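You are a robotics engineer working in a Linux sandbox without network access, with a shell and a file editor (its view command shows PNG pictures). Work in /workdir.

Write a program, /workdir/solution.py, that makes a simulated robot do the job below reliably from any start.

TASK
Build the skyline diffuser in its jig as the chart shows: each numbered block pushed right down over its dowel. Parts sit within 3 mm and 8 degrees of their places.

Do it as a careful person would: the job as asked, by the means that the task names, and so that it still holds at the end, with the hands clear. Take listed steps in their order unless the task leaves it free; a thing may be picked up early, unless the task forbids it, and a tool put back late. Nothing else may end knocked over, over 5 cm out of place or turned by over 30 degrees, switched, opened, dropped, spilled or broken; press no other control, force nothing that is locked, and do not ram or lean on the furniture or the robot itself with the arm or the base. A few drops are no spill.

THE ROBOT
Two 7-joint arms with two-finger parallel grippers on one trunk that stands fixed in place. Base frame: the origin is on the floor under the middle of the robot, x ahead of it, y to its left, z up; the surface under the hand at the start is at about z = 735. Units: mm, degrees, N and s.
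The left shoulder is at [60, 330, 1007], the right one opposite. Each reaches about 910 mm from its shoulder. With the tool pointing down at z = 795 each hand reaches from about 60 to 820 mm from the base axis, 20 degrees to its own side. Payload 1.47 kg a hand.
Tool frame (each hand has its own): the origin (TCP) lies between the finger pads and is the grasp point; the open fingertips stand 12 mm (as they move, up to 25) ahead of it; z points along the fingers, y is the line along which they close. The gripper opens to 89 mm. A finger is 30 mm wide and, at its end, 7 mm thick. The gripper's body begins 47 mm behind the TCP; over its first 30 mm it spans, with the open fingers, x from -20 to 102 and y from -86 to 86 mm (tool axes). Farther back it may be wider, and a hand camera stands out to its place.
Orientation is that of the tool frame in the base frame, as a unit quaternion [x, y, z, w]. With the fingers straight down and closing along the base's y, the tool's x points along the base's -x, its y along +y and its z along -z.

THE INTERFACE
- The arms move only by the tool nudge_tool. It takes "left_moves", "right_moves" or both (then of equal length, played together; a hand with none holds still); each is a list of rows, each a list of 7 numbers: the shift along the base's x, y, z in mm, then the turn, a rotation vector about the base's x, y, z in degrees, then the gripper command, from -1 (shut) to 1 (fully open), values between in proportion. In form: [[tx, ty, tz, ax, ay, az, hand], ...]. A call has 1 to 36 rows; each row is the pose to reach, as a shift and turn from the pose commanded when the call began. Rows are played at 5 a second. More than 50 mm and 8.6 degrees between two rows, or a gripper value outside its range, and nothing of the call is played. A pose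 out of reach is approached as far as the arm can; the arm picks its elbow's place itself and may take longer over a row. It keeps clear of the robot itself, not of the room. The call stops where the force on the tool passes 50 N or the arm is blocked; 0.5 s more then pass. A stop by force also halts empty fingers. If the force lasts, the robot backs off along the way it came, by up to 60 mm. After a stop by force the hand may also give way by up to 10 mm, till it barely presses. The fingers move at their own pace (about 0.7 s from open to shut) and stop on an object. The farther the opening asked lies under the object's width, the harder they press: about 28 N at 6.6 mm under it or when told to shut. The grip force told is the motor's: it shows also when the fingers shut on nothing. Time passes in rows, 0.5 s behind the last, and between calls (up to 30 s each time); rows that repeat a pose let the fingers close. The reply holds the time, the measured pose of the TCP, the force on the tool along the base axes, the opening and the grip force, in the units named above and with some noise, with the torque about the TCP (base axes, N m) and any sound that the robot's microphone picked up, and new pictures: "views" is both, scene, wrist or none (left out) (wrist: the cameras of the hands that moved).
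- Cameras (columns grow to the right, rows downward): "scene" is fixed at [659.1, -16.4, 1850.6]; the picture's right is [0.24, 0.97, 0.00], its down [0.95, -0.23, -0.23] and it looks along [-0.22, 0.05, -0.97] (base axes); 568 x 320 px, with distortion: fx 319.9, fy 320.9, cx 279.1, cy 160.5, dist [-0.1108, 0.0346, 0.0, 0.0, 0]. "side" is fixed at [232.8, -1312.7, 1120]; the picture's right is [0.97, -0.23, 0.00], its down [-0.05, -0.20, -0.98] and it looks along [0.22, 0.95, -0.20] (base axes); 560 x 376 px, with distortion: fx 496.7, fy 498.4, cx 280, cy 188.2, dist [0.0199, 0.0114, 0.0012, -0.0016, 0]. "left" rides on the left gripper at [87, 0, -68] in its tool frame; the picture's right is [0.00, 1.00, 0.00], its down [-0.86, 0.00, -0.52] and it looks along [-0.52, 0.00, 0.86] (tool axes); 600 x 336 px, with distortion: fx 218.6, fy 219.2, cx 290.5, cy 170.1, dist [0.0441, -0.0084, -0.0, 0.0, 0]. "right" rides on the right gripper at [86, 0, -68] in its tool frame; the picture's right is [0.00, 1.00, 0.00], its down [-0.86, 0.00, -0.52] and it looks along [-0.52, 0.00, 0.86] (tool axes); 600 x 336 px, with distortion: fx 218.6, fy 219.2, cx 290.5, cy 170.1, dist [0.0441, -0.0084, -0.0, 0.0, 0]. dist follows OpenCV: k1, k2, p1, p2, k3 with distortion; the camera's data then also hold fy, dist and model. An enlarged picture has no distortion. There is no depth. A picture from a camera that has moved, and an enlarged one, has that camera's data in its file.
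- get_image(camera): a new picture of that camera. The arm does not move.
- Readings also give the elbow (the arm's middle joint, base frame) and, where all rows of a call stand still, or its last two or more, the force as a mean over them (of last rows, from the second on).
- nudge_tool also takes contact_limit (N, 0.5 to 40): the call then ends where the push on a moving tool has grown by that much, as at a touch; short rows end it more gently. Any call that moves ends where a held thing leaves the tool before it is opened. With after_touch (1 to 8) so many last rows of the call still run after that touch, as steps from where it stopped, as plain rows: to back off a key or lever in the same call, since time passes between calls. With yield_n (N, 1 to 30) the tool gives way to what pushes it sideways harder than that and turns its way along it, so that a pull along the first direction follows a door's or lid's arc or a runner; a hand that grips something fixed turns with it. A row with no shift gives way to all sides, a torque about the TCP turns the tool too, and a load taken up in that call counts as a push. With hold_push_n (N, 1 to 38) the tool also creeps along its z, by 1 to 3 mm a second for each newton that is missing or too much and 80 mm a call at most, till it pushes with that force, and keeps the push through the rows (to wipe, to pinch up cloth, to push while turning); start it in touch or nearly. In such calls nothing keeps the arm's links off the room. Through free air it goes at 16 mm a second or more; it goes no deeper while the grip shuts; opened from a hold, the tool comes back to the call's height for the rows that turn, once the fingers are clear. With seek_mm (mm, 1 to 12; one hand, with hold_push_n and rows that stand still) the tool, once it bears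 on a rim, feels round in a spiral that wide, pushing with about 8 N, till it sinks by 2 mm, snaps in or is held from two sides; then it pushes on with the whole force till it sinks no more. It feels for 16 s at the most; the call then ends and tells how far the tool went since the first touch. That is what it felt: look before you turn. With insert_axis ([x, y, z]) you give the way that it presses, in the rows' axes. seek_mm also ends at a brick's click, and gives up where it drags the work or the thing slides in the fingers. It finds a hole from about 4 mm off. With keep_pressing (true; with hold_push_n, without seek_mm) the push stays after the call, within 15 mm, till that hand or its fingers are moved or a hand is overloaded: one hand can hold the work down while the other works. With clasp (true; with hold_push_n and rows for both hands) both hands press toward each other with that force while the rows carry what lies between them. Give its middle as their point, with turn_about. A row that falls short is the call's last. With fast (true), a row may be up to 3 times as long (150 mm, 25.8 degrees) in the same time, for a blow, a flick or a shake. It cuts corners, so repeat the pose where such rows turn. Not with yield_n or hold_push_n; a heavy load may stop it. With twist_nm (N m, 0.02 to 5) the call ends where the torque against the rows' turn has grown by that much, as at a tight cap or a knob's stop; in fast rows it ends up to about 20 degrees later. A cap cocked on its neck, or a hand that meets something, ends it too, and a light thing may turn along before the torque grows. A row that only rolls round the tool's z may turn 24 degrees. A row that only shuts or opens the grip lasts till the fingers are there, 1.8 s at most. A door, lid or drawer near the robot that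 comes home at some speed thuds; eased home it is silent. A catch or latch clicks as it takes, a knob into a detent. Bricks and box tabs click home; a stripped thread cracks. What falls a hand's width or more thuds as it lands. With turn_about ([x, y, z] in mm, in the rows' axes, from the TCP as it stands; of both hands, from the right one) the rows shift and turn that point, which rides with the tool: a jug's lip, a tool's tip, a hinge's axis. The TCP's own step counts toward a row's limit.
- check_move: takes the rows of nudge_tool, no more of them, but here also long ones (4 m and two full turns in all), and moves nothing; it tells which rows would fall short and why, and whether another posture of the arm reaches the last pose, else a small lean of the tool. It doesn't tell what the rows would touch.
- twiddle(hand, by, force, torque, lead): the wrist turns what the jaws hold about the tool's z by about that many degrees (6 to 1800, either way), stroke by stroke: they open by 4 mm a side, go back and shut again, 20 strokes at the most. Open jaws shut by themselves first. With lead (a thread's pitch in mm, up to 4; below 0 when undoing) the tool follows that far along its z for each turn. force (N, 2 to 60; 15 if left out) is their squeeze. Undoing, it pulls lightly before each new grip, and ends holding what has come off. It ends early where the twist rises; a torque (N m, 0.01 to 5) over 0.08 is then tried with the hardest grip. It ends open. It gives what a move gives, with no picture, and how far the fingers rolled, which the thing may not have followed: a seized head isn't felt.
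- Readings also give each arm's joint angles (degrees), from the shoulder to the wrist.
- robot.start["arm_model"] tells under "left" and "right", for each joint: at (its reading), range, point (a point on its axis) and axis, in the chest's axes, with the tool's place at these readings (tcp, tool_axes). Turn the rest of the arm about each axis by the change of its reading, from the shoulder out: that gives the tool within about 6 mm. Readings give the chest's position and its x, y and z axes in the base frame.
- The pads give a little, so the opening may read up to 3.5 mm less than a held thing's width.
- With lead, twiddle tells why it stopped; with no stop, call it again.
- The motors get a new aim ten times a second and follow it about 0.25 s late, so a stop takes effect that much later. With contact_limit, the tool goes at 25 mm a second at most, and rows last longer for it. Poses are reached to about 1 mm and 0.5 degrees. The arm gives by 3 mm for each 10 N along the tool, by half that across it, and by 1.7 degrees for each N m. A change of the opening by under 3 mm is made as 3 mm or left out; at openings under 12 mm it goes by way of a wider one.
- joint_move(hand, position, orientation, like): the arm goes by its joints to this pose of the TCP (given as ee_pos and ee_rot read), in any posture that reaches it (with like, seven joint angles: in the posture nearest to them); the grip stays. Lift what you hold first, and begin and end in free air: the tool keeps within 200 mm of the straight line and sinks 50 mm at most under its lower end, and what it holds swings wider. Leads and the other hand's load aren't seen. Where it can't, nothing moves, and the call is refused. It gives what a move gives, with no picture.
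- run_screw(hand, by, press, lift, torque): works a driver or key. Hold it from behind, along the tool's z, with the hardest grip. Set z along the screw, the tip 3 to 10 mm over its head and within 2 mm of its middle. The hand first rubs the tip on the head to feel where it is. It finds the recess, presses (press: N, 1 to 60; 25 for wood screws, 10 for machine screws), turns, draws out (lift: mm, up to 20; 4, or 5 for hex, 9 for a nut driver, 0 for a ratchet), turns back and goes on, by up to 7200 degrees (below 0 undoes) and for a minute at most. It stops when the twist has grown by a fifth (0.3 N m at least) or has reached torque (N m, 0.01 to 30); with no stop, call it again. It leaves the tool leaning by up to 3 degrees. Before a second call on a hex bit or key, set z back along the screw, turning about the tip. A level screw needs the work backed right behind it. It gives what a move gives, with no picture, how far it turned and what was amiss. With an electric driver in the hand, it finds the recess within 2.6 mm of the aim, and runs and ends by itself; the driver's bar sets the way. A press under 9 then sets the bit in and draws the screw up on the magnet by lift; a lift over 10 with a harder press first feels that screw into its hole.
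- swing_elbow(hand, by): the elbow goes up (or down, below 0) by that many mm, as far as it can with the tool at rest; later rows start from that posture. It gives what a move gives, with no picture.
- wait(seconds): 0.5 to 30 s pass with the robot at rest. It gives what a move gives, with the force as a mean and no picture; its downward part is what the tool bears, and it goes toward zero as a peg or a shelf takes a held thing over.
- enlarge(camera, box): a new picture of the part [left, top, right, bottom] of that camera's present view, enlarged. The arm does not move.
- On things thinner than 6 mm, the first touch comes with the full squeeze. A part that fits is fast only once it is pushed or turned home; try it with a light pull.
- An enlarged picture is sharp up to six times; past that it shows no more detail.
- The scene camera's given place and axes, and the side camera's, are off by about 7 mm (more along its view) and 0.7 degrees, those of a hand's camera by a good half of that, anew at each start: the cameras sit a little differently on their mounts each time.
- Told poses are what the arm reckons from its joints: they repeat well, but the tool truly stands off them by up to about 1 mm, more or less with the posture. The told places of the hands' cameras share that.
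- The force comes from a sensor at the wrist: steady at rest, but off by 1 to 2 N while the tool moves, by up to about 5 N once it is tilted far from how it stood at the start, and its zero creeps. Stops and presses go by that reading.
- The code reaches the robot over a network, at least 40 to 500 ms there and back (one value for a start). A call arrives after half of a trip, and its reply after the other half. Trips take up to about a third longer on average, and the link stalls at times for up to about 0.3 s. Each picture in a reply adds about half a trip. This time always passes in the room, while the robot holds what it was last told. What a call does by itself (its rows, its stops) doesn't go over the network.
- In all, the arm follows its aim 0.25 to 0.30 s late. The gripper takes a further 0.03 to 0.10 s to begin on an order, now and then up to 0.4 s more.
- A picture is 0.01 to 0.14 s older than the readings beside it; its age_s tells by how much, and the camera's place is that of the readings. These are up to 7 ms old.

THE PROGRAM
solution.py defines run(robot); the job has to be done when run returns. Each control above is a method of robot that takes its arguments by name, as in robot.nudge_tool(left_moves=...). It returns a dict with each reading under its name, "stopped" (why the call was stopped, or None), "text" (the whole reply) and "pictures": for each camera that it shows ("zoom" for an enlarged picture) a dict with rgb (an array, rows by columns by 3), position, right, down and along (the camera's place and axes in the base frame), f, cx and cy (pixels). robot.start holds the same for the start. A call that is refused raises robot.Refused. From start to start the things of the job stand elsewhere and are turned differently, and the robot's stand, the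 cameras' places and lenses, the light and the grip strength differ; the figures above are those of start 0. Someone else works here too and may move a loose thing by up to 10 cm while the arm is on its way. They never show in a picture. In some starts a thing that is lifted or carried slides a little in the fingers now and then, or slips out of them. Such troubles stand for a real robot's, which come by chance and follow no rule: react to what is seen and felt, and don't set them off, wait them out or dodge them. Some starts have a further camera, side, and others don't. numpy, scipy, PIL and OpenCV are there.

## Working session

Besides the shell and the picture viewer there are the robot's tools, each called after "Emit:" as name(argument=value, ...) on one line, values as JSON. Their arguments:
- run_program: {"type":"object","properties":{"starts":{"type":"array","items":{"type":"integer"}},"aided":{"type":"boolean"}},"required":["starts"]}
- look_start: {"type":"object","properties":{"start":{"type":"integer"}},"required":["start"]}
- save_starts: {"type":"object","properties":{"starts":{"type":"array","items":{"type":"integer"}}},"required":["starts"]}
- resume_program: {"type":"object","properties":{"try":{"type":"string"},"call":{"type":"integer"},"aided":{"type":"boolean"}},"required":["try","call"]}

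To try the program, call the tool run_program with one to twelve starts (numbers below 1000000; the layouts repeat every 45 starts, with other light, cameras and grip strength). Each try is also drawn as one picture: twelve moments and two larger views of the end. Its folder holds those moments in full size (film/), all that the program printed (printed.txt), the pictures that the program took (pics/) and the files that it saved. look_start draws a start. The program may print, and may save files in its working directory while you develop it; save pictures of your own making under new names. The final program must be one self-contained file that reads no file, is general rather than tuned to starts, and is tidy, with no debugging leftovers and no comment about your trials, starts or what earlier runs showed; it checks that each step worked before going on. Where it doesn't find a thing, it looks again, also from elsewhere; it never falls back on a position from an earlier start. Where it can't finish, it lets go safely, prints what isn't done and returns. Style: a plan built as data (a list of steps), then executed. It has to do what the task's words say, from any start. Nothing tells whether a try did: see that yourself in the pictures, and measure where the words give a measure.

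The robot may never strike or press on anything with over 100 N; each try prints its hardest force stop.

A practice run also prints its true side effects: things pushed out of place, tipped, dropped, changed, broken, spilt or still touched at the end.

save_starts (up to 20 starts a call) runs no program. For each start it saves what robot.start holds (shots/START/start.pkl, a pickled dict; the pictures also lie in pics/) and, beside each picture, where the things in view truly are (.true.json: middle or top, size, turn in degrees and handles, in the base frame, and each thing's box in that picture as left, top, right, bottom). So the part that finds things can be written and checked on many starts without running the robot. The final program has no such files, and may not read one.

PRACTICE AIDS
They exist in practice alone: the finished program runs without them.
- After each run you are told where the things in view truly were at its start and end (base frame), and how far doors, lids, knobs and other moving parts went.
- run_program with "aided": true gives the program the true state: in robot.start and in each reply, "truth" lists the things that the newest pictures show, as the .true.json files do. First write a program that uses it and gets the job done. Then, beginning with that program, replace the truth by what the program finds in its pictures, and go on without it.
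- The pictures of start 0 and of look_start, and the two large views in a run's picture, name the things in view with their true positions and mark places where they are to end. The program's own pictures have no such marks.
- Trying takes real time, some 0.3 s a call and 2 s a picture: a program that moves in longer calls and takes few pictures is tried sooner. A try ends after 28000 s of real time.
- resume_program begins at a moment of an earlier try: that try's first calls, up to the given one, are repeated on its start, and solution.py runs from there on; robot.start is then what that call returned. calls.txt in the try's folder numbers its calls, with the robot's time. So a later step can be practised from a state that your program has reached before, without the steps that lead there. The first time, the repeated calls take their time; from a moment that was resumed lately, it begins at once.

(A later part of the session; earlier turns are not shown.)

```bash
cd /workdir && cat src/10_core.py src/20_view.py src/30_board.py
```

```text
"""Builds the skyline diffuser: each numbered block goes over its dowel, as the chart shows.

Units are mm, degrees and N. A pose is a 4 x 4 matrix in the base frame. A block's own frame
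lies in its middle, with z toward its number. The board's frame lies on its top, in the middle
of the dowels, with x away from the brass plate.
"""
import contextlib
import copy
import itertools
from collections import Counter, namedtuple

import cv2
import numpy as np
from scipy.optimize import least_squares
from scipy.spatial.transform import Rotation

HANDS = ("left", "right")
NUMBERS = range(1, 13)
TABLE = 735.0
BLOCK_WIDTH = 40.0
BOARD_THICKNESS = 12.0
DOWEL_HEIGHT = 12.0
DOWEL_PITCH = 42.0
# Row by row from the back, each from the left: the order in which the chart is read.
DOWELS = np.array([[(1 - row) * DOWEL_PITCH, (1.5 - column) * DOWEL_PITCH, 0.0]
                   for row in range(3) for column in range(4)])
UP = np.array([0.0, 0.0, 1.0])
FULLY_OPEN = 89.0
OPENING = 58.0


class Trouble(Exception):
    """A step could not be done."""


# ---------------------------------------------------------------------------- geometry

def height_of(number):
    return 20.0 + 10.0 * number


def half_size(number):
    return np.array([BLOCK_WIDTH, BLOCK_WIDTH, height_of(number)]) / 2


def frame(position=(0, 0, 0), turn=(0, 0, 0)):
    """The pose with this position and rotation vector."""
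    pose = np.eye(4)
    pose[:3, :3] = Rotation.from_rotvec(np.array(turn, float), degrees=True).as_matrix()
    pose[:3, 3] = position
    return pose


def turn_of(matrix):
    return Rotation.from_matrix(matrix[..., :3, :3]).as_rotvec(degrees=True)


def apply(pose, points):
    return np.asarray(points, float) @ pose[:3, :3].T + pose[:3, 3]


def inverse(pose):
    return np.linalg.inv(pose)


def shifted(pose, shift):
    moved = np.array(pose)
    moved[..., :3, 3] += shift
    return moved


def at_height(pose, z):
    return shifted(pose, UP * (z - pose[2, 3]))


def length(vectors):
    return np.linalg.norm(vectors, axis=-1)


def unit(vectors):
    return vectors / np.maximum(length(vectors), 1e-9)[..., None]


def wrap(angle, period=360.0):
    return (angle + period / 2) % period - period / 2


def bearing(vectors):
    return np.degrees(np.arctan2(vectors[..., 1], vectors[..., 0]))


def lean_of(pose):
    """How far the z of a pose leans from the vertical."""
    return np.degrees(np.arccos(np.clip(pose[2, 2], -1, 1)))


def difference(a, b):
    """Distance and angle between two poses."""
    return length(a[:3, 3] - b[:3, 3]), length(turn_of(a @ inverse(b)))


FINGERS_DOWN = frame(turn=(180, 0, 0))


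def tool_pose(position, heading, tilt):
    """Fingers down and camera toward `heading`; a tilt swings the fingers toward the camera."""
    return frame(position, UP * heading) @ FINGERS_DOWN @ frame(turn=(0, tilt, 0))


def heading_of(poses):
    """The turn of tool poses about the vertical, whatever their tilt."""
    quaternion = Rotation.from_matrix((poses @ FINGERS_DOWN)[..., :3, :3]).as_quat()
    return wrap(2 * np.degrees(np.arctan2(quaternion[..., 2], quaternion[..., 3])))


def raised(tool, height):
    """A tool pose drawn back upward, in the plane between its fingers."""
    return shifted(tool, unit(UP - tool[2, 1] * tool[:3, 1]) * height)


# ---------------------------------------------------------------------------- the arms

PLAIN_JOINTS = [0, -40, 0, 135, 0, 70, 0]


class Stopped(Trouble):
    """A move through free air ended early."""


class Arm:
    """One arm with its gripper. It keeps track of the pose that it was last told."""

    def __init__(self, robot, side):
        self.robot, self.side = robot, side
        self.sign = 1 if side == "left" else -1
        self.shoulder = np.add(robot.start["chest position"],
                               robot.start["arm_model"][side]["point"][0])
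        self.note(robot.start)
        self.aim = self.pose
        self.opening = self.width
        self.lens = robot.start["pictures"][side]
        self.mount = inverse(self.pose) @ camera_pose(self.lens)
        self.mount_error = np.eye(4)
        self.board = None
        self.sightings = []
        self.failures = []

    def note(self, reply):
        self.pose = frame(reply[self.side + "_ee_pos"])
        self.pose[:3, :3] = Rotation.from_quat(reply[self.side + "_ee_rot"]).as_matrix()
        self.width = reply[self.side + "_gripper_width"]
        self.joints = np.array(reply[self.side + "_joint angles"])

    @property
    def holds_block(self):
        return self.opening == 0 and abs(self.width - BLOCK_WIDTH) < 3

    @property
    def wound(self):
        """Whether the elbow has drifted far aside, or the wrist has turned over."""
        return abs(self.joints[[0, 2, 4]]).max() > 75 or self.joints[5] < -45

    def outward(self, poses):
        return bearing(poses[..., :3, 3] - self.shoulder)

    def twist(self, poses):
        """The camera's side against the arm's own direction: about the last joint's angle."""
        return wrap(heading_of(poses) - self.outward(poses))

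    def line(self, start, end, pace):
        """Poses from start to end, `pace` apart, that keep off the end stop of the last joint."""
        headings = [self.outward(pose) + self.twist(pose) for pose in (start, end)]
        if abs(self.twist(start)) > 150:
            headings[0] += 360 * round((self.sign * self.joints[6] - self.twist(start)) / 360)
        if difference(start, end)[1] < 30:
            headings[1] = headings[0] + wrap(headings[1] - headings[0])
        ends = [np.r_[pose[:3, 3], heading, turn_of(inverse(tool_pose(0, heading, 0)) @ pose)]
                for pose, heading in zip((start, end), headings)]
        change = ends[1] - ends[0]
        turn = abs(change[3]) + length(change[4:])
        count = int(np.ceil(max(length(change[:3]) / pace, turn / 7.5, 1)))
        return [tool_pose(v[:3], v[3], 0) @ frame(turn=v[4:])
                for v in np.linspace(ends[0], ends[1], count + 1)[1:]]

    def route(self, corners, pace=40):
        """Poses from the present aim through the corners, with a pause at each."""
        poses = []
        for start, end in zip([self.aim] + corners, corners):
            if max(difference(start, end)) > 0.05:
                poses += self.line(start, end, pace) + [end]
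        return poses or [corners[-1]]

    def rows(self, poses):
        grip = float(np.clip(2 * self.opening / FULLY_OPEN - 1, -1, 1))
        return {self.side + "_moves": [
            [*(pose[:3, 3] - self.aim[:3, 3]).tolist(),
             *turn_of(pose @ inverse(self.aim)).tolist(), grip] for pose in poses]}

    def can_follow(self, corners):
        poses = self.route(corners)
        spread = np.linspace(0, len(poses) - 1, min(len(poses), 36)).round().astype(int)
        reply = self.robot.check_move(**self.rows([poses[index] for index in spread]))
        return "fall short" not in reply["text"]

    def play(self, poses, **options):
        """Goes through the poses. Returns why the robot stopped short, or None."""
        while poses:
            batch = list(itertools.takewhile(lambda pose: difference(pose, self.aim)[1] < 160,
                                             poses[:36]))
            poses = poses[len(batch):]
            reply = self.robot.nudge_tool(**self.rows(batch), views="none", **options)
            self.note(reply)
            if reply["stopped"]:
                self.aim = self.pose
                return reply["stopped"]
            self.aim = batch[-1]
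        return None

    def go(self, *corners, pace=40):
        """Moves through free air."""
        for route in (corners, corners[-1:]):
            stopped = self.play(self.route(list(route), pace))
            if stopped:
                raise Stopped(stopped)
            off, angle = difference(self.pose, self.aim)
            if off < 1.3 and angle < 1:
                error = turn_of(self.pose @ inverse(self.aim))
                self.aim = (frame(0.7 * self.aim[:3, 3] + 0.3 * self.pose[:3, 3], 0.3 * error)
                            @ shifted(self.aim, -self.aim[:3, 3]))
                return
            self.aim = self.pose
        if off > 4 or angle > 3:
            raise Stopped(f"the {self.side} hand fell short by {off:.0f} mm")

    def unwind(self, pose):
        """Goes to a pose by the joints, into a plain posture. Returns whether that worked."""
        try:
            reply = self.robot.joint_move(
                hand=self.side, position=pose[:3, 3].tolist(), like=PLAIN_JOINTS,
                orientation=Rotation.from_matrix(pose[:3, :3]).as_quat().tolist())
        except self.robot.Refused:
            return False
        self.note(reply)
        self.aim = self.pose
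        return not reply["stopped"]

    def set_opening(self, opening):
        self.opening = opening
        self.play([self.aim] * 2)


# ---------------------------------------------------------------------------- pictures

def camera_pose(picture):
    u, _, v = np.linalg.svd(np.column_stack([picture[axis] for axis in ("right", "down", "along")]))
    pose = frame(picture["position"])
    pose[:3, :3] = u @ v
    return pose


class View:
    """A picture without distortion, and where its camera stood."""

    def __init__(self, picture, arm):
        self.rgb = np.ascontiguousarray(picture["rgb"])
        self.f, self.middle = picture["f"], np.array([picture["cx"], picture["cy"]]) - 0.5
        self.told = camera_pose(picture)
        self.pose = self.told @ arm.mount_error
        self.tool = self.told @ inverse(arm.mount)

    @property
    def eye(self):
        return self.pose[:3, 3]

    def project(self, points, pose=None):
        seen = apply(inverse(self.pose if pose is None else pose), points)
        return self.middle + self.f * seen[..., :2] / np.maximum(seen[..., 2:], 1e-3)

    def rays(self, pixels):
        flat = (np.asarray(pixels, float) - self.middle) / self.f
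        return flat @ self.pose[:3, :2].T + self.pose[:3, 2]

    def on_level(self, pixels, z):
        rays = self.rays(pixels)
        return self.eye + rays * (z - self.eye[2]) / rays[..., 2:]

    def shows(self, points, margin=2):
        pixels = self.project(points)
        return ((pixels > margin) & (pixels < np.array(self.rgb.shape[1::-1]) - 1 - margin)).all(-1)


def sample(image, pixels):
    """The image's values at a two-dimensional array of pixels."""
    pixels = np.asarray(pixels, np.float32)
    return cv2.remap(image, pixels[..., 0], pixels[..., 1], cv2.INTER_LINEAR,
                     borderMode=cv2.BORDER_REPLICATE)


def camera_at(arm, eye, heading, tilt):
    """The tool pose that has the hand's camera at a point."""
    tool = tool_pose((0, 0, 0), heading, tilt)
    return shifted(tool, eye - (tool @ arm.mount)[:3, 3])


def photograph(arm, around=None):
    """A picture by the hand's camera, of all that it sees or enlarged about some points."""
    rows, columns = arm.lens["rgb"].shape[:2]
    box = np.array([0, 0, columns, rows])
    if around is not None:
        pixels = View(arm.lens, arm).project(around, arm.pose @ arm.mount).reshape(-1, 2)
        middle = (pixels.min(0) + pixels.max(0)) / 2
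        half = np.maximum(np.ptp(pixels, axis=0) / 2 + 6, 28)
        middle = np.clip(middle, 28, box[2:] - 28)
        box = np.clip(np.r_[middle - half, middle + half], 0, np.tile(box[2:], 2))
    reply = arm.robot.enlarge(camera=arm.side, box=[int(edge) for edge in box])
    return View(reply["pictures"]["zoom"], arm)


# ---------------------------------------------------------------------------- the board

DOWEL_MIDDLES = DOWELS + UP * 3.6


def dowel_spots(view):
    """Pixels of the small bright things on a dark ground, at the size that dowels have."""
    level = TABLE + BOARD_THICKNESS + DOWEL_MIDDLES[0, 2]
    x, y = np.meshgrid(np.arange(150, 1000, 0.7), np.arange(-750, 750, 0.7))
    ground = np.dstack([x, y, np.full(x.shape, level)])
    red = sample(view.rgb[..., 0], view.project(ground))
    behind = cv2.morphologyEx(red, cv2.MORPH_OPEN, np.ones((29, 29), np.uint8)).astype(float)
    peak = cv2.dilate(red, np.ones((21, 21), np.uint8)).astype(float)
    bright = (red > 0.72 * behind + 0.28 * peak) & (peak > 1.8 * behind + 20)
    _, _, stats, middles = cv2.connectedComponentsWithStats(bright.astype(np.uint8))
    area, width, depth = (stats[:, [4, 2, 3]] * [0.49, 0.7, 0.7]).T
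    fits = (area > 45) & (area < 300) & (area > 0.5 * width * depth) & (abs(width - depth) < 14)
    spots = np.column_stack([middles[fits] * 0.7 + [150, -750], np.full(fits.sum(), level)])
    return spots[view.shows(spots, 7 * view.f / (view.eye[2] - level))]


def match_dowels(spots, board, reach):
    """For each dowel its nearest spot, and whether that is within reach."""
    apart = length(apply(board, DOWEL_MIDDLES)[:, None, :2] - spots[:, :2])
    return spots[apart.argmin(1)], apart.min(1) < reach


def find_board(view):
    """The board's rough pose from its twelve dowels and its brass plate, or None."""
    spots = dowel_spots(view)
    for a, b in itertools.permutations(spots, 2):
        if abs(length(a - b) - 3 * DOWEL_PITCH) > 7:
            continue
        board = frame((a + b) / 2 * [1, 1, 0] + UP * (TABLE + BOARD_THICKNESS),
                      UP * (bearing(a - b) - 90))
        plate = apply(board, [[(x, y, 0) for x in range(-82, -73, 2) for y in range(-28, 29, 4)]])
        if match_dowels(spots, board, 5)[1].sum() >= 11 and view.shows(plate).all():
            red, _, blue = sample(view.rgb, view.project(plate))[0].mean(0)
            if red > 1.6 * blue + 10:
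                return board
    return None


# Points that a hand's camera saw, in one picture or more. They are given in the frame `origin`,
# which lies in the board's frame or the base's, and which may be off by about `doubt`.
Sighting = namedtuple("Sighting", "on_board origin doubt points views pixels")


def dowel_pixels(view, board):
    """The pixel of each dowel of a roughly known board (NaN where hidden), or None."""
    spots = dowel_spots(view)
    shifts = (spots[:, None] - apply(board, DOWEL_MIDDLES)).reshape(-1, 3)
    matches = [match_dowels(spots, shifted(board, shift), 5) for shift in shifts if length(shift) < 30]
    nearest, found = max(matches, key=lambda match: match[1].sum(), default=(None, []))
    return np.where(found[:, None], view.project(nearest), np.nan) if sum(found) >= 10 else None


def calibrate(arm, board):
    """Fits a hand camera's true seat, and the board as that hand reckons it, to its sightings."""
    def unpack(values):
        return frame(values[:3], values[3:6]), board @ frame(values[6:9], UP * values[9])

    def misses(values):
        mount_error, fitted = unpack(values)
        parts = [values[:3] / 3, values[3:6] / 0.35, [fitted[2, 3] - TABLE - BOARD_THICKNESS]]
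        for sighting, sway in zip(arm.sightings, values[10:].reshape(-1, 3)):
            origin = fitted @ sighting.origin if sighting.on_board else sighting.origin
            points = apply(origin, sighting.points + sway)
            parts += [sway / sighting.doubt] + [
                (view.project(points, view.told @ mount_error) - pixels).ravel() * 2000 / view.f
                for view, pixels in zip(sighting.views, sighting.pixels)]
        return np.nan_to_num(np.concatenate(parts))

    fit = least_squares(misses, np.zeros(10 + 3 * len(arm.sightings)))
    fit = least_squares(misses, fit.x, loss="soft_l1", ftol=1e-4)
    arm.mount_error, arm.board = unpack(fit.x)
```

```bash
cd /workdir && cat src/40_disc.py src/45_chart.py src/47_held.py src/50_room.py
```

```text
# ---------------------------------------------------------------------------- numbered discs

DISC_RADIUS = 14.17
ANGLES = np.radians(np.arange(0, 360, 3))
CIRCLE = np.column_stack([np.cos(ANGLES), np.sin(ANGLES)])
RIM = DISC_RADIUS * CIRCLE[::30] @ np.eye(2, 3)
RINGS = np.linspace(0.05, 0.85, 17)
POLAR = RINGS[:, None, None] * CIRCLE
# The printed digits 0 to 9, as 20 rows of 16 dots.
DIGITS = (
    "07e00ff01ff83c3c381c381c381e781e781e781e781e781e381e381e381c381c3c3c1ff80ff007e0",
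    "03c00fc01fc03fc031c001c001c001c001c001c001c001c001c001c001c001c001c007e03ffe3ffe",
    "07e01ff83ff83c3c781c001c003c003c007800f801f003e007800f001e003c007c007ffe7ffe7ffc",
    "0fe01ff03ff8783c703c003c003c003803f003e003f00078003c001c001e781c783c3ffc1ff807e0",
    "00f800f801f801f803f8073806380e381c381838383870387038ffffffffffff0038003800380038",
    "3ffc3ffc3c0038003800380038003bf03ff87e7c383c001e001e001e001e701e783c3ffc1ff007c0",
    "07e00ff01ff83c3c38107800780070c073f07ff87c3c783c781c781c781c381c3c3c1ff80ff807e0",
    "7ffe7ffe7ffe001c003c0038007000f000e001e001c003c003800780078007000f000f000f000f00",
    "07c01ff03e78383c781c781c381c3c381ff00ff01ef0383c781c701e701e781c781c3e781ff007c0",
    "0fc01ff03ff87838783c703c701c701c783c783c3ffc1fdc0f1c001c001c003c38783ff81ff00fc0",
)

Disc = namedtuple("Disc", "number pose match")


def ellipse_points(ellipse):
    middle, axes, angle = ellipse
    return middle + (CIRCLE * axes / 2) @ frame(turn=UP * angle)[:2, :2].T


def off_ellipse(points, ellipse):
    """How far outside of an ellipse points lie, in pixels."""
    middle, axes, angle = ellipse
    own = (points - middle) @ frame(turn=UP * angle)[:2, :2]
    return length(own) * (1 - 1 / np.maximum(length(own / axes * 2), 1e-6))


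def peak_of(scores):
    """Where each row has its greatest value, between the columns."""
    column = scores[:, 1:-1].argmax(1) + 1
    before, at, after = (scores[np.arange(len(scores)), column + step] for step in (-1, 0, 1))
    return column + np.clip(0.5 * (before - after) / np.minimum(before - 2 * at + after, -1e-6), -1, 1)


def white_outlines(view):
    """The outlines of all white ellipses, as pixels."""
    red, _, blue = cv2.split(cv2.GaussianBlur(view.rgb.astype(np.float32), (0, 0), 0.6))
    masks = [blue > level for level in np.geomspace(18, 240, 32)]
    masks += [blue > ratio * red + 4 for ratio in (0.35, 0.45, 0.55, 0.65, 0.75)]
    ellipses = []
    for mask in masks:
        contours, tree = cv2.findContours(mask.astype(np.uint8), cv2.RETR_CCOMP, cv2.CHAIN_APPROX_NONE)
        for contour, (_, _, _, parent) in zip(contours, tree[0] if contours else []):
            if parent >= 0 or len(contour) < 30:
                continue
            points = contour[:, 0].astype(np.float32)
            ellipse = cv2.fitEllipse(points)
            short, long = sorted(ellipse[1])
            if short > max(8, 0.2 * long):
                rough = np.percentile(abs(off_ellipse(points, ellipse)), 90)
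                if rough < 0.55 + 0.012 * short:
                    ellipses.append((rough / short, ellipse))
    outlines = []
    for _, ellipse in sorted(ellipses, key=lambda pair: pair[0]):
        middle, short = np.array(ellipse[0]), min(ellipse[1])
        if any(length(outline.mean(0) - middle) < short / 3 for outline in outlines):
            continue
        rough = ellipse_points(ellipse)
        outward = unit(rough - middle)
        steps = np.linspace(-1, 1, 21) * (2 + 0.03 * short)
        profiles = sample(blue, rough[:, None] + steps[:, None] * outward[:, None])
        drop = cv2.GaussianBlur(-np.gradient(profiles, axis=1), (0, 0), 1.5)
        outline = rough + outward * np.interp(peak_of(drop), range(21), steps)[:, None]
        misses = abs(off_ellipse(outline, cv2.fitEllipse(outline.astype(np.float32))))
        if np.median(misses) < 0.3 + 0.01 * short:
            outlines.append(outline[misses <= 3 * np.median(misses)])
    return outlines


def circle_normals(rays):
    """The two ways in which a circle can face whose outline lies on these rays."""
    x, y, z = unit(rays).T
    a, b, c, d, e, f = np.linalg.svd(np.column_stack(
        [x * x, y * y, z * z, 2 * x * y, 2 * x * z, 2 * y * z]), full_matrices=False)[2][-1]
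    cone = np.array([[a, d, e], [d, b, f], [e, f, c]])
    (low, middle, high), axes = np.linalg.eigh(-cone * np.sign(np.linalg.det(cone)))
    along = axes[:, 0] * -np.sign(axes[:, 0] @ rays.mean(0)) * np.sqrt((middle - low) / (high - low))
    across = axes[:, 2] * np.sqrt((high - middle) / (high - low))
    return [along + across, along - across]


def circle_facing(rays, normal):
    """A circle of radius 1 with this normal: its pose from the eye, and how unround it is."""
    pose = np.eye(4)
    pose[:3, :3] = Rotation.align_vectors([normal], [UP])[0].as_matrix()
    own = rays @ pose[:3, :3]
    flat = own[:, :2] / np.maximum(-own[:, 2:], 1e-3)
    middle = np.linalg.lstsq(np.column_stack([2 * flat, np.ones(len(flat))]),
                             (flat ** 2).sum(1), rcond=None)[0][:2]
    radii = length(flat - middle)
    pose[:3, 3] = pose[:3, :3] @ np.r_[middle, -1] / radii.mean()
    return pose, radii.std() / radii.mean()


def normalised(ink):
    weights = np.broadcast_to(RINGS[:, None], ink.shape)
    ink = (ink - np.average(ink, weights=weights)) * np.sqrt(weights)
    return ink / max(np.linalg.norm(ink), 1e-9)


def print_of(number, size, rise, underlined):
    """The ink of a number on its disc, ring by ring."""
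    dots = np.hstack([np.unpackbits(bytearray.fromhex(DIGITS[int(digit)])).reshape(20, 16)
                      for digit in str(number)])
    dots = np.pad(dots, 1).astype(np.float32)
    x, y = np.meshgrid(np.linspace(-1, 1, 101), np.linspace(-1, 1, 101))
    dot = 0.062 * size * (0.72 if number > 9 else 1)
    ink = sample(dots, np.dstack([x, rise - y]) / dot + (np.array(dots.shape[::-1]) - 1) / 2)
    if underlined:
        ink[(abs(x) < 0.38) & (abs(y + 0.64) < 0.05)] = 1
    return normalised(sample(cv2.GaussianBlur(ink, (0, 0), 2), 50 + 50 * POLAR))


BLOCK_PRINTS = np.array([print_of(number, 0.88, 0.1, True) for number in NUMBERS])
CHART_PRINTS = np.array([print_of(number, 1.0, 0.0, False) for number in NUMBERS])


def read_disc(view, outline, normal, radius, prints):
    """The disc with this outline, given how it faces. Its y is the upright of its number."""
    pose, unround = circle_facing(view.rays(outline), normal)
    pose[:3, 3] = view.eye + radius * pose[:3, 3]
    pixels = view.project(apply(pose, radius * POLAR @ np.eye(2, 3)))
    ink = normalised(-sample(view.rgb[..., 1], pixels).astype(float))
    matches = np.fft.irfft((np.fft.rfft(ink) * np.fft.rfft(prints).conj()).sum(1))
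    best = matches.max(1).argmax()
    step = peak_of(np.pad(matches[[best]], [(0, 0), (1, 1)], "wrap"))[0] - 1
    return Disc(NUMBERS[best], pose @ frame(turn=UP * step * 360 / len(ANGLES)),
                matches.max() - 3 * unround)


def upright_blocks(view, outlines):
    """The discs of the blocks that stand upright, placed by their size in the picture."""
    discs = [read_disc(view, outline, UP, DISC_RADIUS, BLOCK_PRINTS) for outline in outlines]
    return [disc for disc in discs if disc.match > 0.78]


# ---------------------------------------------------------------------------- the chart

CHART_DISC_RADIUS = 24.4
CHART_CELLS = DOWELS[:, [1, 0, 2]] / DOWEL_PITCH * [-64.5, 69.5, 0]


def read_chart(view):
    """The chart's numbers in reading order and the pose of their grid, or None."""
    discs = {}
    for outline in white_outlines(view):
        disc = max((read_disc(view, outline, normal, CHART_DISC_RADIUS, CHART_PRINTS)
                    for normal in circle_normals(view.rays(outline))), key=lambda d: d.match)
        if disc.match > 0.75 and disc.match > getattr(discs.get(disc.number), "match", 0):
            discs[disc.number] = disc
    if len(discs) < len(NUMBERS):
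        return None
    pixels = np.array([view.project(discs[number].pose[:3, 3]) for number in NUMBERS])
    right = unit(sum(view.project(apply(disc.pose, (10, 0, 0))) - view.project(disc.pose[:3, 3])
                     for disc in discs.values()))
    rows = np.argsort(pixels @ [-right[1], right[0]]).reshape(3, 4)
    order = np.concatenate([row[np.argsort(pixels[row] @ right)] for row in rows])

    def unpack(values):
        return frame(values[:3], UP * values[3]) @ frame(turn=(values[4], 0, 0))

    middle = np.median([disc.pose[:3, 3] for disc in discs.values()], axis=0)
    fit = least_squares(
        lambda values: (view.project(apply(unpack(values), CHART_CELLS)) - pixels[order]).ravel(),
        [*middle, bearing(middle) - 90, 60])
    if abs(fit.fun).max() > 6 * view.f / length(middle - view.eye):
        return None
    return [NUMBERS[index] for index in order], unpack(fit.x)


# ---------------------------------------------------------------------------- a block in the hand

def top_corners(number, pose, margin=0.0):
    return apply(pose, [np.multiply((x, y, 1), half_size(number) + [margin, margin, 0])
                        for x in (-1, 1) for y in (-1, 1)])


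def held_disc(view, number, held):
    """The disc of a block between the fingers, where it can only have turned about the tool's y."""
    angles = np.arange(-30, 30, 0.1)
    normals = [(view.tool @ frame(turn=(0, angle, 0)) @ held)[:3, 2] for angle in angles]
    for outline in white_outlines(view):
        rays = view.rays(outline)
        misfits = [circle_facing(rays, normal)[1] for normal in normals] + 1e-5 * abs(angles)
        disc = read_disc(view, outline, normals[misfits.argmin()], DISC_RADIUS, BLOCK_PRINTS)
        if disc.number == number and disc.match > 0.7:
            return disc
    return None


# ---------------------------------------------------------------------------- keeping clear

FINGERTIP = 24.0
PAD_HALF_WIDTH = 16.0
WRIST_BACK, WRIST_OFFSET, REACH = 247.0, 76.0, 632.0
MOST_TWIST, MOST_LEAN = 135.0, 62.0
CLEARANCES = (5.0, 2.0, 0.0)    # from loose blocks: the usual one, and those for tight places


def box(x, y, z):
    """A box, as the matrix that maps the cube of side 2 onto it."""
    limits = np.sort(np.array([x, y, z], float))
    return frame(limits.mean(1)) @ np.diag([*np.ptp(limits, axis=1) / 2, 1])


def block_box(number, margin=0.0):
    return np.diag([*half_size(number) + margin, 1])


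FINGERS = np.array([box((-x, x), (side * 20, side * y), z) for side in (-1, 1) for x, y, z in (
    (PAD_HALF_WIDTH, OPENING / 2 + 7, (-17, FINGERTIP)), (8.5, OPENING / 2 + 14, (-17, 16)),
    (15, 50, (-47, -17)), (7, 64, (-47, -29)), (7, 78, (-60, -38)))])
BODY = np.array([box((-24, 30), (-53, 53), (-100, -47)), box((-39, 39), (-52, 52), (-160, -100)),
                 box((-58, -33), (-18, 18), (-122, -82)), box((76, 110), (-18, 18), (-100, -64)),
                 box((36, 85), (-8, 8), (-128, -88)), box((-40, 40), (-40, 40), (-260, -155))])
HAND = np.concatenate([FINGERS, BODY])
SHUT_HAND = np.array([box((-16, 16), (-15, 15), (-17, 25)), box((-15, 15), (-40, 40), (-47, -17)),
                      box((-7, 7), (-70, 70), (-60, -30)), *BODY])
# Behind the jig, in the board's frame: the room under the signs that lean out over the table,
# and the feet of their props.
SIGNS = np.array([box((215, 600), (-900, 900), (-12, 263)), box((155, 600), (-900, -505), (-12, 263))])
PROPS = np.array([box((187, 215), (y - 9, y + 9), (-12, 75)) for y in (113, 366)])


def overlaps(ours, theirs):
    """For each of their boxes, whether one of ours cuts it."""
    apart = ours[:, None, :3, 3] - theirs[:, :3, 3]
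    spans = abs(ours[:, None, :3, :3]).sum(-1) + abs(theirs[:, :3, :3]).sum(-1)
    i, j = np.nonzero((abs(apart) < spans).all(-1))
    a, b = ours[i, :3, :3].swapaxes(1, 2), theirs[j, :3, :3].swapaxes(1, 2)
    axes = unit(np.hstack([a, b, np.cross(a[:, :, None], b[:, None]).reshape(-1, 9, 3)]))
    spans = abs(axes @ np.hstack([a, b]).swapaxes(1, 2)).sum(-1)
    cut = (abs(axes @ apart[i, j, :, None])[..., 0] <= spans + 0.01).all(1)
    return np.isin(range(len(theirs)), j[cut])


def wrists(arm, poses):
    """Where the wrist's middle lies for tool poses, and the way to it from the tool's axis."""
    along = poses[:, :3, 2]
    back = poses[:, :3, 3] - WRIST_BACK * along
    inward = unit(np.cross(along, np.cross(arm.shoulder - 200 * UP - back, along)))
    return back + WRIST_OFFSET * inward, inward


def stretch(arm, poses):
    return length(wrists(arm, np.array(poses))[0] - arm.shoulder).max()


def reaches(arm, pose):
    return (lean_of(pose @ FINGERS_DOWN) < MOST_LEAN and abs(arm.twist(pose)) < MOST_TWIST
            and stretch(arm, [pose]) < REACH)


def arm_boxes(arm, poses, parts=HAND):
    """The boxes that the hand, the wrist and the forearm fill at these tool poses."""
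    poses = np.array(poses)
    middle, inward = wrists(arm, poses)
    to_elbow = unit(arm.shoulder + 60 * UP - middle)
    limbs = []
    for centre, way, other, halves in (
            (middle - inward * WRIST_OFFSET / 2, inward, poses[:, :3, 2], (98, 60, 60, 1)),
            (middle + to_elbow * 150, to_elbow, UP, (150, 55, 55, 1))):
        across = unit(np.cross(other, way))
        limb = np.tile(np.eye(4), (len(poses), 1, 1))
        limb[:, :3] = np.dstack([way, across, np.cross(way, across), centre])
        limbs.append(limb * halves)
    return np.concatenate([(poses[:, None] @ parts).reshape(-1, 4, 4), *limbs])


def column(pose, height):
    """Poses on the way up from a tool pose."""
    return [raised(pose, z) for z in np.linspace(0, height, int(height / 15) + 2)]


class Room:
    """What stands on the table: the fixed things, and the blocks where they were last seen."""

    def __init__(self, board, chart):
        self.board = board
        self.table = box((-2000, 2000), (-2000, 2000), (0, TABLE - 2))
        self.chart = chart @ box((-150, 275), (-170, 175), (-10, 0))
        self.fixed = np.array([
            shifted(self.table, UP * 6),
            board @ box((-111, 91), (-113, 113), (-BOARD_THICKNESS, 4)),
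            board @ box((-49, 49), (-70, 70), (0, DOWEL_HEIGHT + 2)),
            chart @ box((-160, 285), (-220, 185), (-200, 14)), *board @ SIGNS, *board @ PROPS])
        self.blocks = {}
        self.seated = set()
        self.spots = []
        self.clearance = CLEARANCES[0]

    def mark_spots(self):
        """Notes places on the table to put a block aside, within the area that the blocks take up."""
        own = apply(inverse(self.board), [pose[:3, 3] for pose in self.blocks.values()])
        low, high = own.min(0), own.max(0)
        self.spots = [apply(self.board, (x, y, -BOARD_THICKNESS))
                      for x in np.linspace(low[0], high[0], 8) for y in np.linspace(low[1], high[1], 21)]

    @property
    def missing(self):
        return [number for number in NUMBERS if number not in self.blocks]

    def forget(self, numbers):
        self.blocks = {number: pose for number, pose in self.blocks.items()
                       if number in self.seated or number not in numbers}

    def changed(self, poses):
        """The room as it would be with some blocks elsewhere."""
        room = copy.copy(self)
        room.blocks = {**self.blocks, **poses}
        return room

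    def floors(self, point):
        """The heights on which a block may stand under a point."""
        if (abs(apply(inverse(self.board), point)[:2] + (11, 0)) > (100, 112)).any():
            return np.array([TABLE])
        return TABLE + BOARD_THICKNESS + np.array([0, DOWEL_HEIGHT])

    def obstacles(self, without=None, margin=0.0):
        """The fixed things and all blocks but one. A missing block may be anywhere."""
        anywhere = [shifted(self.table, UP * 190)] if self.missing else []
        return np.array([*self.fixed, *anywhere] + [
            pose @ block_box(number, margin + self.clearance - 2.5 * (number in self.seated))
            for number, pose in self.blocks.items() if number != without])

    def admits(self, arm, tool, number, parts=HAND):
        """Whether the hand can come straight down to this pose at a block."""
        return (reaches(arm, tool) and not overlaps(
            arm_boxes(arm, column(tool, 150), parts), self.obstacles(number)).any())

    def under_sign(self, number):
        return overlaps((self.blocks[number] @ block_box(number))[None], self.board @ SIGNS).any()

    def has_room(self, number, pose):
        """Whether a block can come straight down to this pose without meeting a loose one."""
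        shaft = np.array([shifted(pose, UP * z) @ block_box(number, 2) for z in range(0, 200, 25)])
        return not any(overlaps(shaft, (other_pose @ block_box(other))[None]).any()
                       for other, other_pose in self.blocks.items()
                       if other != number and other not in self.seated)

    def hides(self, number, eye):
        """Whether other blocks hide a block's disc from this point."""
        rim = apply(self.blocks[number], RIM * 1.2 + UP * height_of(number) / 2)
        points = np.linspace(np.broadcast_to(eye, rim.shape), rim, 40)
        return any((abs(apply(inverse(pose), points)) < half_size(other) + 3).all(-1).any()
                   for other, pose in self.blocks.items() if other != number)

    def way(self, arm, start, end, number=None, held=None, slack=0.0):
        """The corners of the lowest free way, up, across and down; `held` is the load's pose."""
        obstacles = self.obstacles(number, margin=12)
        parts, lowest = HAND, min(start[2, 3], end[2, 3])
        if held is not None:
            parts = np.concatenate([HAND, [held @ block_box(number, 5 - slack)]])
            lowest = max(start[2, 3], end[2, 3]) + 28
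        for z in np.arange(lowest, 1130, 8 - slack):
            up, over = (at_height(pose, max(z, pose[2, 3])) for pose in (start, end))
            across = [up] + arm.line(up, over, 15)
            if stretch(arm, across) > max(REACH, stretch(arm, [start])) + 2 + slack:
                return None
            if not overlaps(arm_boxes(arm, across, parts), obstacles).any():
                return [up, over, end]
        return None
```

```bash
cd /workdir && cat src/55_fallen.py src/60_plan.py
```

```text
# ---------------------------------------------------------------------------- fallen blocks

CUBE = np.array(list(itertools.product((-1, 1), repeat=3)))
AXIS_TURNS = np.array([frame(turn=turn)
                       for turn in Rotation.create_group("O").as_rotvec(degrees=True)])
# What has the colour of wood on the board: the jig's corners, the dowels and the brass plate.
TRIMMINGS = np.array(
    [box((x * across - 11, x * 101 - 11), (y * along, y * 113), (-BOARD_THICKNESS, 1))
     for x in (-1, 1) for y in (-1, 1) for across, along in ((51, 93), (81, 63))]
    + [frame(dowel) @ box((-7, 7), (-7, 7), (0, DOWEL_HEIGHT + 1)) for dowel in DOWELS]
    + [box((-91, -68), (-38, 38), (0, 1))])

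# `wood` is 1 where a picture shows wood that nothing known accounts for, -1 where it shows
# no wood, and 0 where it doesn't tell.
Clue = namedtuple("Clue", "view wood")
Guess = namedtuple("Guess", "merit number pose")


def covered_by(view, boxes):
    """The pixels of a picture that boxes cover."""
    mask = np.zeros(view.rgb.shape[:2], np.uint8)
    for corners in (apply(solid, CUBE) for solid in boxes):
        hull = cv2.convexHull(np.clip(view.project(corners) * 8, -1e6, 1e6).astype(np.int32))
        cv2.fillConvexPoly(mask, hull, 1, shift=3)
    return mask > 0


def clue_from(view, room, without=None):
    red, _, blue = cv2.split(cv2.GaussianBlur(view.rgb.astype(np.float32), (0, 0), 0.8))
    warmth = np.log((red + 4) / (blue + 4))
    blocks = [pose @ block_box(number, 2 if number in room.seated else 4)
              for number, pose in room.blocks.items() if number != without]
    hidden = covered_by(view, [*view.tool @ FINGERS, room.chart])
    known = covered_by(view, [*room.board @ TRIMMINGS, *blocks])
    grey = np.percentile(np.append(warmth[~hidden & ~known & (blue > 40)], 0), 25)
    wood = np.clip((warmth - grey - 0.3) / 0.1, -1, 1).astype(np.float32)
    wood[hidden | known] = 0
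    wood[covered_by(view, room.board @ PROPS) & (wood < 0)] = 0
    wood[covered_by(view, room.board @ SIGNS[:1]) & (wood < 0)] *= 0.3
    return Clue(view, wood)


def blurred(clue, near, blur):
    """A clue's picture, blurred by so many mm at this point."""
    sigma = blur * clue.view.f / length(near - clue.view.eye)
    image = cv2.GaussianBlur(clue.wood, (0, 0), sigma, borderType=cv2.BORDER_CONSTANT)
    image[[0, -1]] = image[:, [0, -1]] = 0
    return image


def surface(half, spacing):
    """Points all over a box, and the area that each stands for as a vector along its normal."""
    points, areas = [], []
    for axis, sign in itertools.product(range(3), (-1, 1)):
        ticks = [(np.arange(count) + 0.5) / count * 2 - 1 for count in np.ceil(2 * half / spacing)]
        ticks[axis] = [sign]
        face = np.array(list(itertools.product(*ticks))) * half
        points += list(face)
        areas += [np.eye(3)[axis] * sign * 4 * half.prod() / half[axis] / len(face)] * len(face)
    return np.float32(points), np.float32(areas)


def on_surface(view, image, poses, points, areas):
    """For each pose, an image's values at points of a body, and the area that each shows."""
    relative = np.float32(inverse(view.pose) @ poses)
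    seen = relative[:, :3, :3] @ points.T + relative[:, :3, 3:]
    pixels = (seen[:, :2] / np.maximum(seen[:, 2:], 1)).swapaxes(1, 2) * view.f + view.middle
    eye = inverse(relative)[:, :3, 3]
    shown = np.maximum(eye @ areas.T - (points * areas).sum(1), 0) / length(eye)[:, None]
    return sample(image, pixels), shown


class Outline:
    """Tells how well poses of a block account for the wood in pictures."""

    def __init__(self, clues, room, number, near, grain):
        self.images = [(clue.view, blurred(clue, near, grain / 3)) for clue in clues]
        self.body = surface(half_size(number), grain)
        self.halo = surface(half_size(number) + 8, 10)
        points = self.body[0]
        self.on_disc = (points[:, 2] == points[:, 2].max()) & (length(points[:, :2]) < DISC_RADIUS)
        self.solids = inverse(np.array(
            [room.board @ box((-92, 70), (-94, 94), (-100, -2)), room.table]
            + [pose @ block_box(other, -2) for other, pose in room.blocks.items()
               if other != number and length(pose[:2, 3] - near[:2]) < 150]))
        self.probes = surface(half_size(number), 14)

    def score(self, poses):
        """The area of wood that each pose accounts for, less what speaks against the pose."""
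        total = 0
        for view, image in self.images:
            wood, shown = on_surface(view, image, poses, *self.body)
            total += (np.where(self.on_disc, -np.maximum(wood, 0), wood) * shown).sum(1)
        points, areas = self.probes
        relative = np.float32(self.solids[:, None] @ poses)
        inside = abs(relative[..., :3, :3] @ points.T + relative[..., :3, 3:]).max(2) < 1
        return total / len(self.images) - 0.3 * inside.any(0) @ length(areas)

    def shares(self, pose):
        """What the pictures show of a pose, in parts of its area: wood, no wood, wood around it."""
        sums = np.zeros(4)
        for view, image in self.images:
            (wood,), (shown,) = on_surface(view, image, pose[None], *self.body)
            (wider,), (halo,) = on_surface(view, image, pose[None], *self.halo)
            within = np.maximum(wood, 0) @ shown
            sums += (within, np.maximum(-wood, 0) @ (shown * ~self.on_disc),
                     np.maximum(wider, 0) @ halo - within, shown.sum())
        return sums[:3] / sums[3]

    def merit(self, pose):
        """A pose's score, less for wood around it that it leaves unexplained."""
        wood, _, around = self.shares(pose)
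        return self.score(pose[None])[0] * (1 - 1.5 * max(around, 0) / (wood + 1e-3))

    def climb(self, poses, keep, steps):
        """The best poses, each improved by random steps of these sizes."""
        random = np.random.default_rng(0)
        scores = self.score(poses)
        best = np.argsort(-scores)[:keep]
        poses, scores = poses[best], scores[best]
        for step in steps:
            changes = random.normal(0, step, (keep, 10, 6)) * (random.random((keep, 10, 6)) < 0.5)
            turns = Rotation.from_rotvec(2 * changes[..., 3:].reshape(-1, 3), degrees=True)
            tried = shifted(np.repeat(poses[:, None], 10, 1), changes[..., :3])
            tried[..., :3, :3] = turns.as_matrix().reshape(keep, 10, 3, 3) @ tried[..., :3, :3]
            tried = np.concatenate([poses[:, None], tried], 1)
            gains = np.column_stack([scores, self.score(tried[:, 1:].reshape(-1, 4, 4)).reshape(keep, 10)])
            poses, scores = tried[range(keep), gains.argmax(1)], gains.max(1)
        return poses[np.argsort(-scores)]


def stray_wood(clues, room, count):
    """The points over the table that look most like the middle of an unknown wooden thing."""
    x, y, z = np.meshgrid(np.arange(-260, 280, 8), np.arange(-640, 560, 8), np.arange(5, 170, 15))
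    points = apply(room.board, np.stack([x, y, z], -1))
    votes = np.zeros(x.shape, np.float32)
    for clue in clues:
        pixels = clue.view.project(points).reshape(len(x), -1, 2)
        wood = sample(blurred(clue, clue.view.eye * (1, 1, 0) + UP * TABLE, 6), pixels).reshape(x.shape)
        votes += np.minimum(wood, 2 * wood)
    best = votes.max(2)
    best -= 1.5 * cv2.blur(np.maximum(best, 0), (15, 15))
    points = np.take_along_axis(points, votes.argmax(2)[..., None, None], 2)[:, :, 0]
    found = []
    while best.max() > 0.5 and len(found) < count:
        found.append(points.reshape(-1, 3)[best.argmax()])
        best[length((points - found[-1])[..., :2]) < 45] = 0
    return found


def rough_poses(clues, room, number, near):
    """Likely poses of a block that takes in this point, the best first, and that one's merit."""
    reach = height_of(number) / 2 - 10
    turns = [frame(turn=UP * yaw) @ frame(turn=(0, pitch, 0)) @ frame(turn=UP * roll)
             for pitch, roll in ((0, 0), (180, 0), (90, 0), (65, 0), (115, 0), (40, 0), (140, 0),
                                 (90, 30), (90, -30))
             for yaw in range(0, 360, 15)]
    poses = np.array([frame(near + UP * z) @ turn @ frame(UP * along) for turn in turns
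                      for along in np.linspace(-reach, reach, 2 + number // 3) for z in (0, 10)])
    outline = Outline(clues, room, number, near, 10)
    poses = outline.climb(poses, 12, np.geomspace(7, 1.5, 14))
    return Guess(outline.merit(poses[0]), number, poses)


def likely_places(clues, room):
    """Where the missing blocks seem to be, the likeliest place first."""
    guesses = [rough_poses(clues, room, number, near)
               for near in stray_wood(clues, room, 5 + 2 * len(room.missing))
               for number in room.missing]
    places = []
    for guess in sorted(guesses, key=lambda guess: -guess.merit):
        if all(length(guess.pose[0, :3, 3] - place) > 50 for place in places):
            places.append(guess.pose[0, :3, 3])
    return places


def fallen_block(clues, room, near):
    """The missing block that best fits what pictures show near a point, or None."""
    guesses = []
    for number in room.missing:
        poses = rough_poses(clues, room, number, near).pose
        outline = Outline(clues, room, number, near, 4)
        pose = outline.climb((poses[:4, None] @ AXIS_TURNS).reshape(-1, 4, 4), 4, np.geomspace(3, 1, 8))[0]
        pose = outline.climb(pose @ AXIS_TURNS, 1, np.geomspace(1.5, 0.2, 30))[0]
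        wood, bare, around = outline.shares(pose)
        print(f"  fit {number} {pose[:3, 3].round(1)} {pose[:3, 2].round(2)} up {pose[2, :3].round(2)} shares {wood:.2f} {bare:.2f} {around:.2f}")  # DEBUG
        if wood > 0.15 and bare < 0.2 * wood and around < 0.4 * wood:
            guesses.append(Guess(outline.merit(pose), number, levelled(pose, number, room)))
    return max(guesses, key=lambda guess: guess.merit, default=None)


def levelled(pose, number, room):
    """A pose that is nearly flat on a face, made quite so."""
    rest = min(AXIS_TURNS, key=lambda rest: lean_of(pose @ rest))
    if lean_of(pose @ rest) > 4:
        return pose
    flat = frame(pose[:3, 3], UP * bearing((pose @ rest)[:3, 0])) @ inverse(rest)
    gaps = pose[2, 3] - abs(flat[2, :3]) @ half_size(number) - room.floors(pose[:3, 3])
    return shifted(flat, -UP * gaps[abs(gaps) < 4].sum())


def stands_as_known(view, room, number):
    """Whether a picture agrees with the pose in which a block is thought to be."""
    pose = room.blocks[number]
    outline = Outline([clue_from(view, room, number)], room, number, pose[:3, 3], 4)
    wood, bare, _ = outline.shares(pose)
    print(f"  as known {wood:.2f} {bare:.2f}")  # DEBUG
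    return bare < 0.05 + 0.5 * wood


def viewpoint(room, arm, point, side):
    """A free tool pose whose camera looks down at a point from one side, or None."""
    for distance in (230, 140):
        eye = point * (1, 1, 0) + distance * side + UP * (TABLE + 335)
        tools = [camera_at(arm, eye, bearing(eye - arm.shoulder) + twist, tilt)
                 for twist in (0, 45, -45, 90, -90) for tilt in (30, 15, 0)]
        for tool in tools:
            x, y, z = apply(inverse(tool @ arm.mount), point)
            if (abs(x) < 0.9 * z and -0.45 * z < y < 0.1 * z and reaches(arm, tool)
                    and apply(inverse(room.board), eye)[0] < 200
                    and not overlaps(arm_boxes(arm, [tool]), room.obstacles()).any()):
                return tool
    return None


# ---------------------------------------------------------------------------- choosing moves

TILTS = (0, 15, -15, 30, -30, 45, -45, 60)
DEPTHS = {34: 0, 24: 7, 15: 25}     # how far the fingers reach under a block's top, and its cost
HOVER = 80.0
EYE = (87, 0, -68)
MOST_COST = 190
QUARTERS = [frame(turn=UP * angle) for angle in (0, 90, 180, 270)]
AWAY = frame(-UP * 1000)
# How a block may be put down on its way to its seat, from the last stage back: upright, lying
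# with its number toward the robot, and lying as it comes from standing on its head.
STAGES = [[frame(turn=UP * yaw) @ frame(turn=(0, pitch, 0)) for yaw in yaws] for pitch, yaws in (
    (0, (0, 45)), (90, (180, 135, -135, 90, -90)), (90, (90, -90, 45, -45, 0)))]

# `grip` is the tool's pose in the block's frame, `goal` the block's pose when it is let go.
Take = namedtuple("Take", "cost arm grip")
Move = namedtuple("Move", "cost number arm grip goal dragged", defaults=[False])


def grips(number, pose):
    """The ways to take a block from above, as it stands or lies: each with its cost."""
    for rest in AXIS_TURNS:
        if lean_of(pose @ rest) > 55 or abs(rest[2, 1]) > 0.5:
            continue
        half_length, _, half_height = abs(half_size(number) @ rest[:3, :3])
        for tilt, depth in itertools.product(TILTS, DEPTHS):
            ahead, under = abs(frame(turn=(0, tilt, 0))[::2, ::2]) @ (PAD_HALF_WIDTH, FINGERTIP / 2)
            offsets = [0, half_length - 18, 18 - half_length] if half_length > 21 else [0]
            if half_length < 21 and abs(tilt) >= 30:
                offsets.append(np.sign(tilt) * (half_length - ahead - 6.5))
            for offset in offsets:
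                grip = (rest @ tool_pose((offset, 0, half_height - depth + under), 0, tilt)
                        @ frame((0, 0, -FINGERTIP / 2)))
                if not overlaps(grip @ BODY, block_box(number, 3)[None]).any():
                    yield DEPTHS[depth] + abs(tilt - 5) / 4 + 20 * (tilt > 45) + abs(offset) / 5, grip


def strain(arm, tool):
    """The cost of a tool pose that is near the limits of the arm, or has failed before."""
    failures = sum(distance < 25 and angle < 10 for distance, angle
                   in (difference(tool, failed) for failed in arm.failures))
    return (max(abs(arm.twist(tool)) - 90, 0) / 6 + max(abs(stretch(arm, [tool]) - 430) - 130, 0) / 5
            + 100 * failures)


def shows_disc(grip, number):
    """Whether the hand's camera faces the disc of the block that it holds."""
    return unit(apply(grip, EYE) - UP * height_of(number) / 2)[2] > 0.25


def takes(room, arms, number):
    """The ways in which a block can be taken where it is."""
    pose, options = room.blocks[number], []
    if room.under_sign(number):
        return options
    for (cost, grip), arm in itertools.product(grips(number, pose), arms):
        tool = pose @ grip
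        if room.admits(arm, tool, number) and stretch(arm, [raised(tool, HOVER)]) < REACH:
            blind = any(room.hides(number, apply(raised(tool, z), EYE)) for z in (0, HOVER))
            options.append(Take(cost + strain(arm, tool) + 40 * blind, arm, grip))
    return options


def best_move(room, number, options, place):
    """The cheapest of the takes that can also put the block in a place, with any side ahead."""
    start = room.blocks[number]
    moves = [Move(cost + strain(arm, goal @ grip) + difference(start, goal)[1] / 40,
                  number, arm, grip, goal)
             for goal in place @ QUARTERS for cost, arm, grip in options
             if reaches(arm, goal @ grip)]
    for move in sorted(moves, key=lambda move: move.cost):
        if room.admits(move.arm, move.goal @ move.grip, number) and room.way(
                move.arm, start @ move.grip, move.goal @ move.grip, number, inverse(move.grip)):
            return move
    return None


def free_places(room, number, rests):
    """Poses on the free table for a block that is turned as one of `rests`, the best first."""
    others = [pose[:2, 3] for other, pose in room.blocks.items() if other != number]
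    obstacles = room.obstacles(number)[1:]
    places = []
    for spot, (rank, rest) in itertools.product(room.spots, enumerate(rests)):
        place = shifted(rest, spot + UP * (abs(rest[2, :3]) @ half_size(number)))
        if not overlaps(place @ block_box(number, 20)[None], obstacles).any():
            elbow_room = min([length(spot[:2] - other) for other in others] + [150])
            way = length(spot[:2] - room.blocks[number][:2, 3])
            places.append((way / 4 + abs(spot[0] - 480) / 3 - elbow_room + 8 * rank, rank, place))
    chosen = []
    for _, rank, place in sorted(places, key=lambda entry: entry[0]):
        if all(rank != other_rank or length((place - other)[:3, 3]) > 60
               for other_rank, other in chosen):
            chosen.append((rank, place))
    return [place for _, place in chosen]


def aside_move(room, number, options, rests, helps):
    """A move to a free place on the table, such that `helps` holds for the room after it."""
    options = [option for option in options if any(
        lean_of(rest @ quarter @ option.grip @ FINGERS_DOWN) < MOST_LEAN
        for rest in rests for quarter in QUARTERS)]
    places = free_places(room, number, rests) if options else []
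    moves = (best_move(room, number, options, place) for place in places)
    return next((move for move in itertools.islice(filter(None, moves), 8)
                 if move.cost < MOST_COST and helps(room.changed({number: move.goal}))), None)


def own_move(room, arms, number, seat, stages=len(STAGES)):
    """The next move of a block toward its seat: straight there, or to where it is taken anew."""
    options, move = takes(room, arms, number), None
    if lean_of(room.blocks[number]) < 4:
        move = best_move(room, number, [option for option in options
                                        if shows_disc(option.grip, number)], seat)
    for stage, rests in enumerate(STAGES[:stages]):
        if move and move.cost < MOST_COST:
            return move
        move = aside_move(room, number, options, rests,
                          lambda after: own_move(after, arms, number, seat, stage))
    return move if move and move.cost < MOST_COST else None


def presses(room, arms, number):
    """The ways in which shut fingertips can be set on top of a block that lies low."""
    pose, options = room.blocks[number], []
    for rest in AXIS_TURNS:
        half_length, _, half_height = abs(half_size(number) @ rest[:3, :3])
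        if lean_of(pose @ rest) > 30 or abs(rest[2, 1]) > 0.5 or half_height > 25:
            continue
        point = apply(pose @ rest, (half_length - 10, 0, half_height))
        for arm, twist, tilt in itertools.product(arms, range(-120, 121, 30), (0, 20, 45, 60)):
            tool = (tool_pose(point, bearing(point - arm.shoulder) + twist, tilt)
                    @ frame((15 * (tilt > 0), 0, -25)))
            if room.admits(arm, tool, number, SHUT_HAND):
                options.append(Take(tilt / 4 + strain(arm, tool), arm, inverse(pose) @ tool))
    return options


def drag_move(room, arms, number, helps):
    """A move that draws a block over the table to a free place, such that `helps` then holds."""
    start, options = room.blocks[number], presses(room, arms, number)
    obstacles = room.obstacles(number)
    core = block_box(number, -6)
    in_way = np.delete(obstacles, range(6, 8), 0)
    in_way = in_way[~overlaps((start @ block_box(number, -3))[None], in_way)]
    height = abs(start[2, :3]) @ half_size(number)
    moves = []
    for spot in room.spots if options else ():
        goal = shifted(start, spot + UP * height - start[:3, 3])
        distance = difference(start, goal)[0]
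        track = np.linspace(start, goal, int(distance / 15) + 2)
        if (distance > 260 or overlaps(track @ core, in_way).any()
                or overlaps((goal @ block_box(number, 12))[None], obstacles[1:]).any()):
            continue
        for cost, arm, grip in options:
            trails = unit(apply(goal, grip[:3, 3] + 25 * grip[:3, 2]) - goal[:3, 3]) @ unit(spot - start[:3, 3])
            moves.append(Move(cost + distance / 5 - 10 * trails, number, arm, grip, goal, True))
    tried = []
    for move in sorted(moves, key=lambda move: move.cost):
        if len(tried) == 8 or any(difference(move.goal, goal)[0] < 50 for goal in tried):
            continue
        track = np.linspace(start, move.goal, 12) @ move.grip
        if (room.admits(move.arm, track[-1], number, SHUT_HAND)
                and not overlaps(arm_boxes(move.arm, track, SHUT_HAND), obstacles).any()):
            if helps(room.changed({number: move.goal})):
                return move
            tried.append(move.goal)
    return None


def direct_move(room, arms, number, seat):
    """The next move of a block toward its seat, if there is room for it and the hand there."""
    seatable = room.has_room(number, seat) and any(
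        shows_disc(option.grip, number) for option in takes(room.changed({number: seat}), arms, number))
    return seatable and (own_move(room, arms, number, seat) or drag_move(
        room, arms, number, lambda after: own_move(after, arms, number, seat)))


def next_move(room, arms, number, seat):
    """The next move for a block; where others leave it no room, one of those goes aside."""
    move = direct_move(room, arms, number, seat)
    if move:
        return move
    loose = sorted(set(room.blocks) - room.seated - {number}, key=lambda other: min(
        length((room.blocks[other] - pose)[:2, 3]) for pose in (room.blocks[number], seat)))
    for count in (1, 2, 3):
        for others in itertools.combinations(loose[:5], count):
            if not direct_move(room.changed(dict.fromkeys(others, AWAY)), arms, number, seat):
                continue
            for other, rests in itertools.product(others, STAGES):
                gone = dict.fromkeys(set(others) - {other}, AWAY)
                move = aside_move(room, other, takes(room, arms, other), rests,
                                  lambda after: direct_move(after.changed(gone), arms, number, seat))
                if move:
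                    return move
    return None
```

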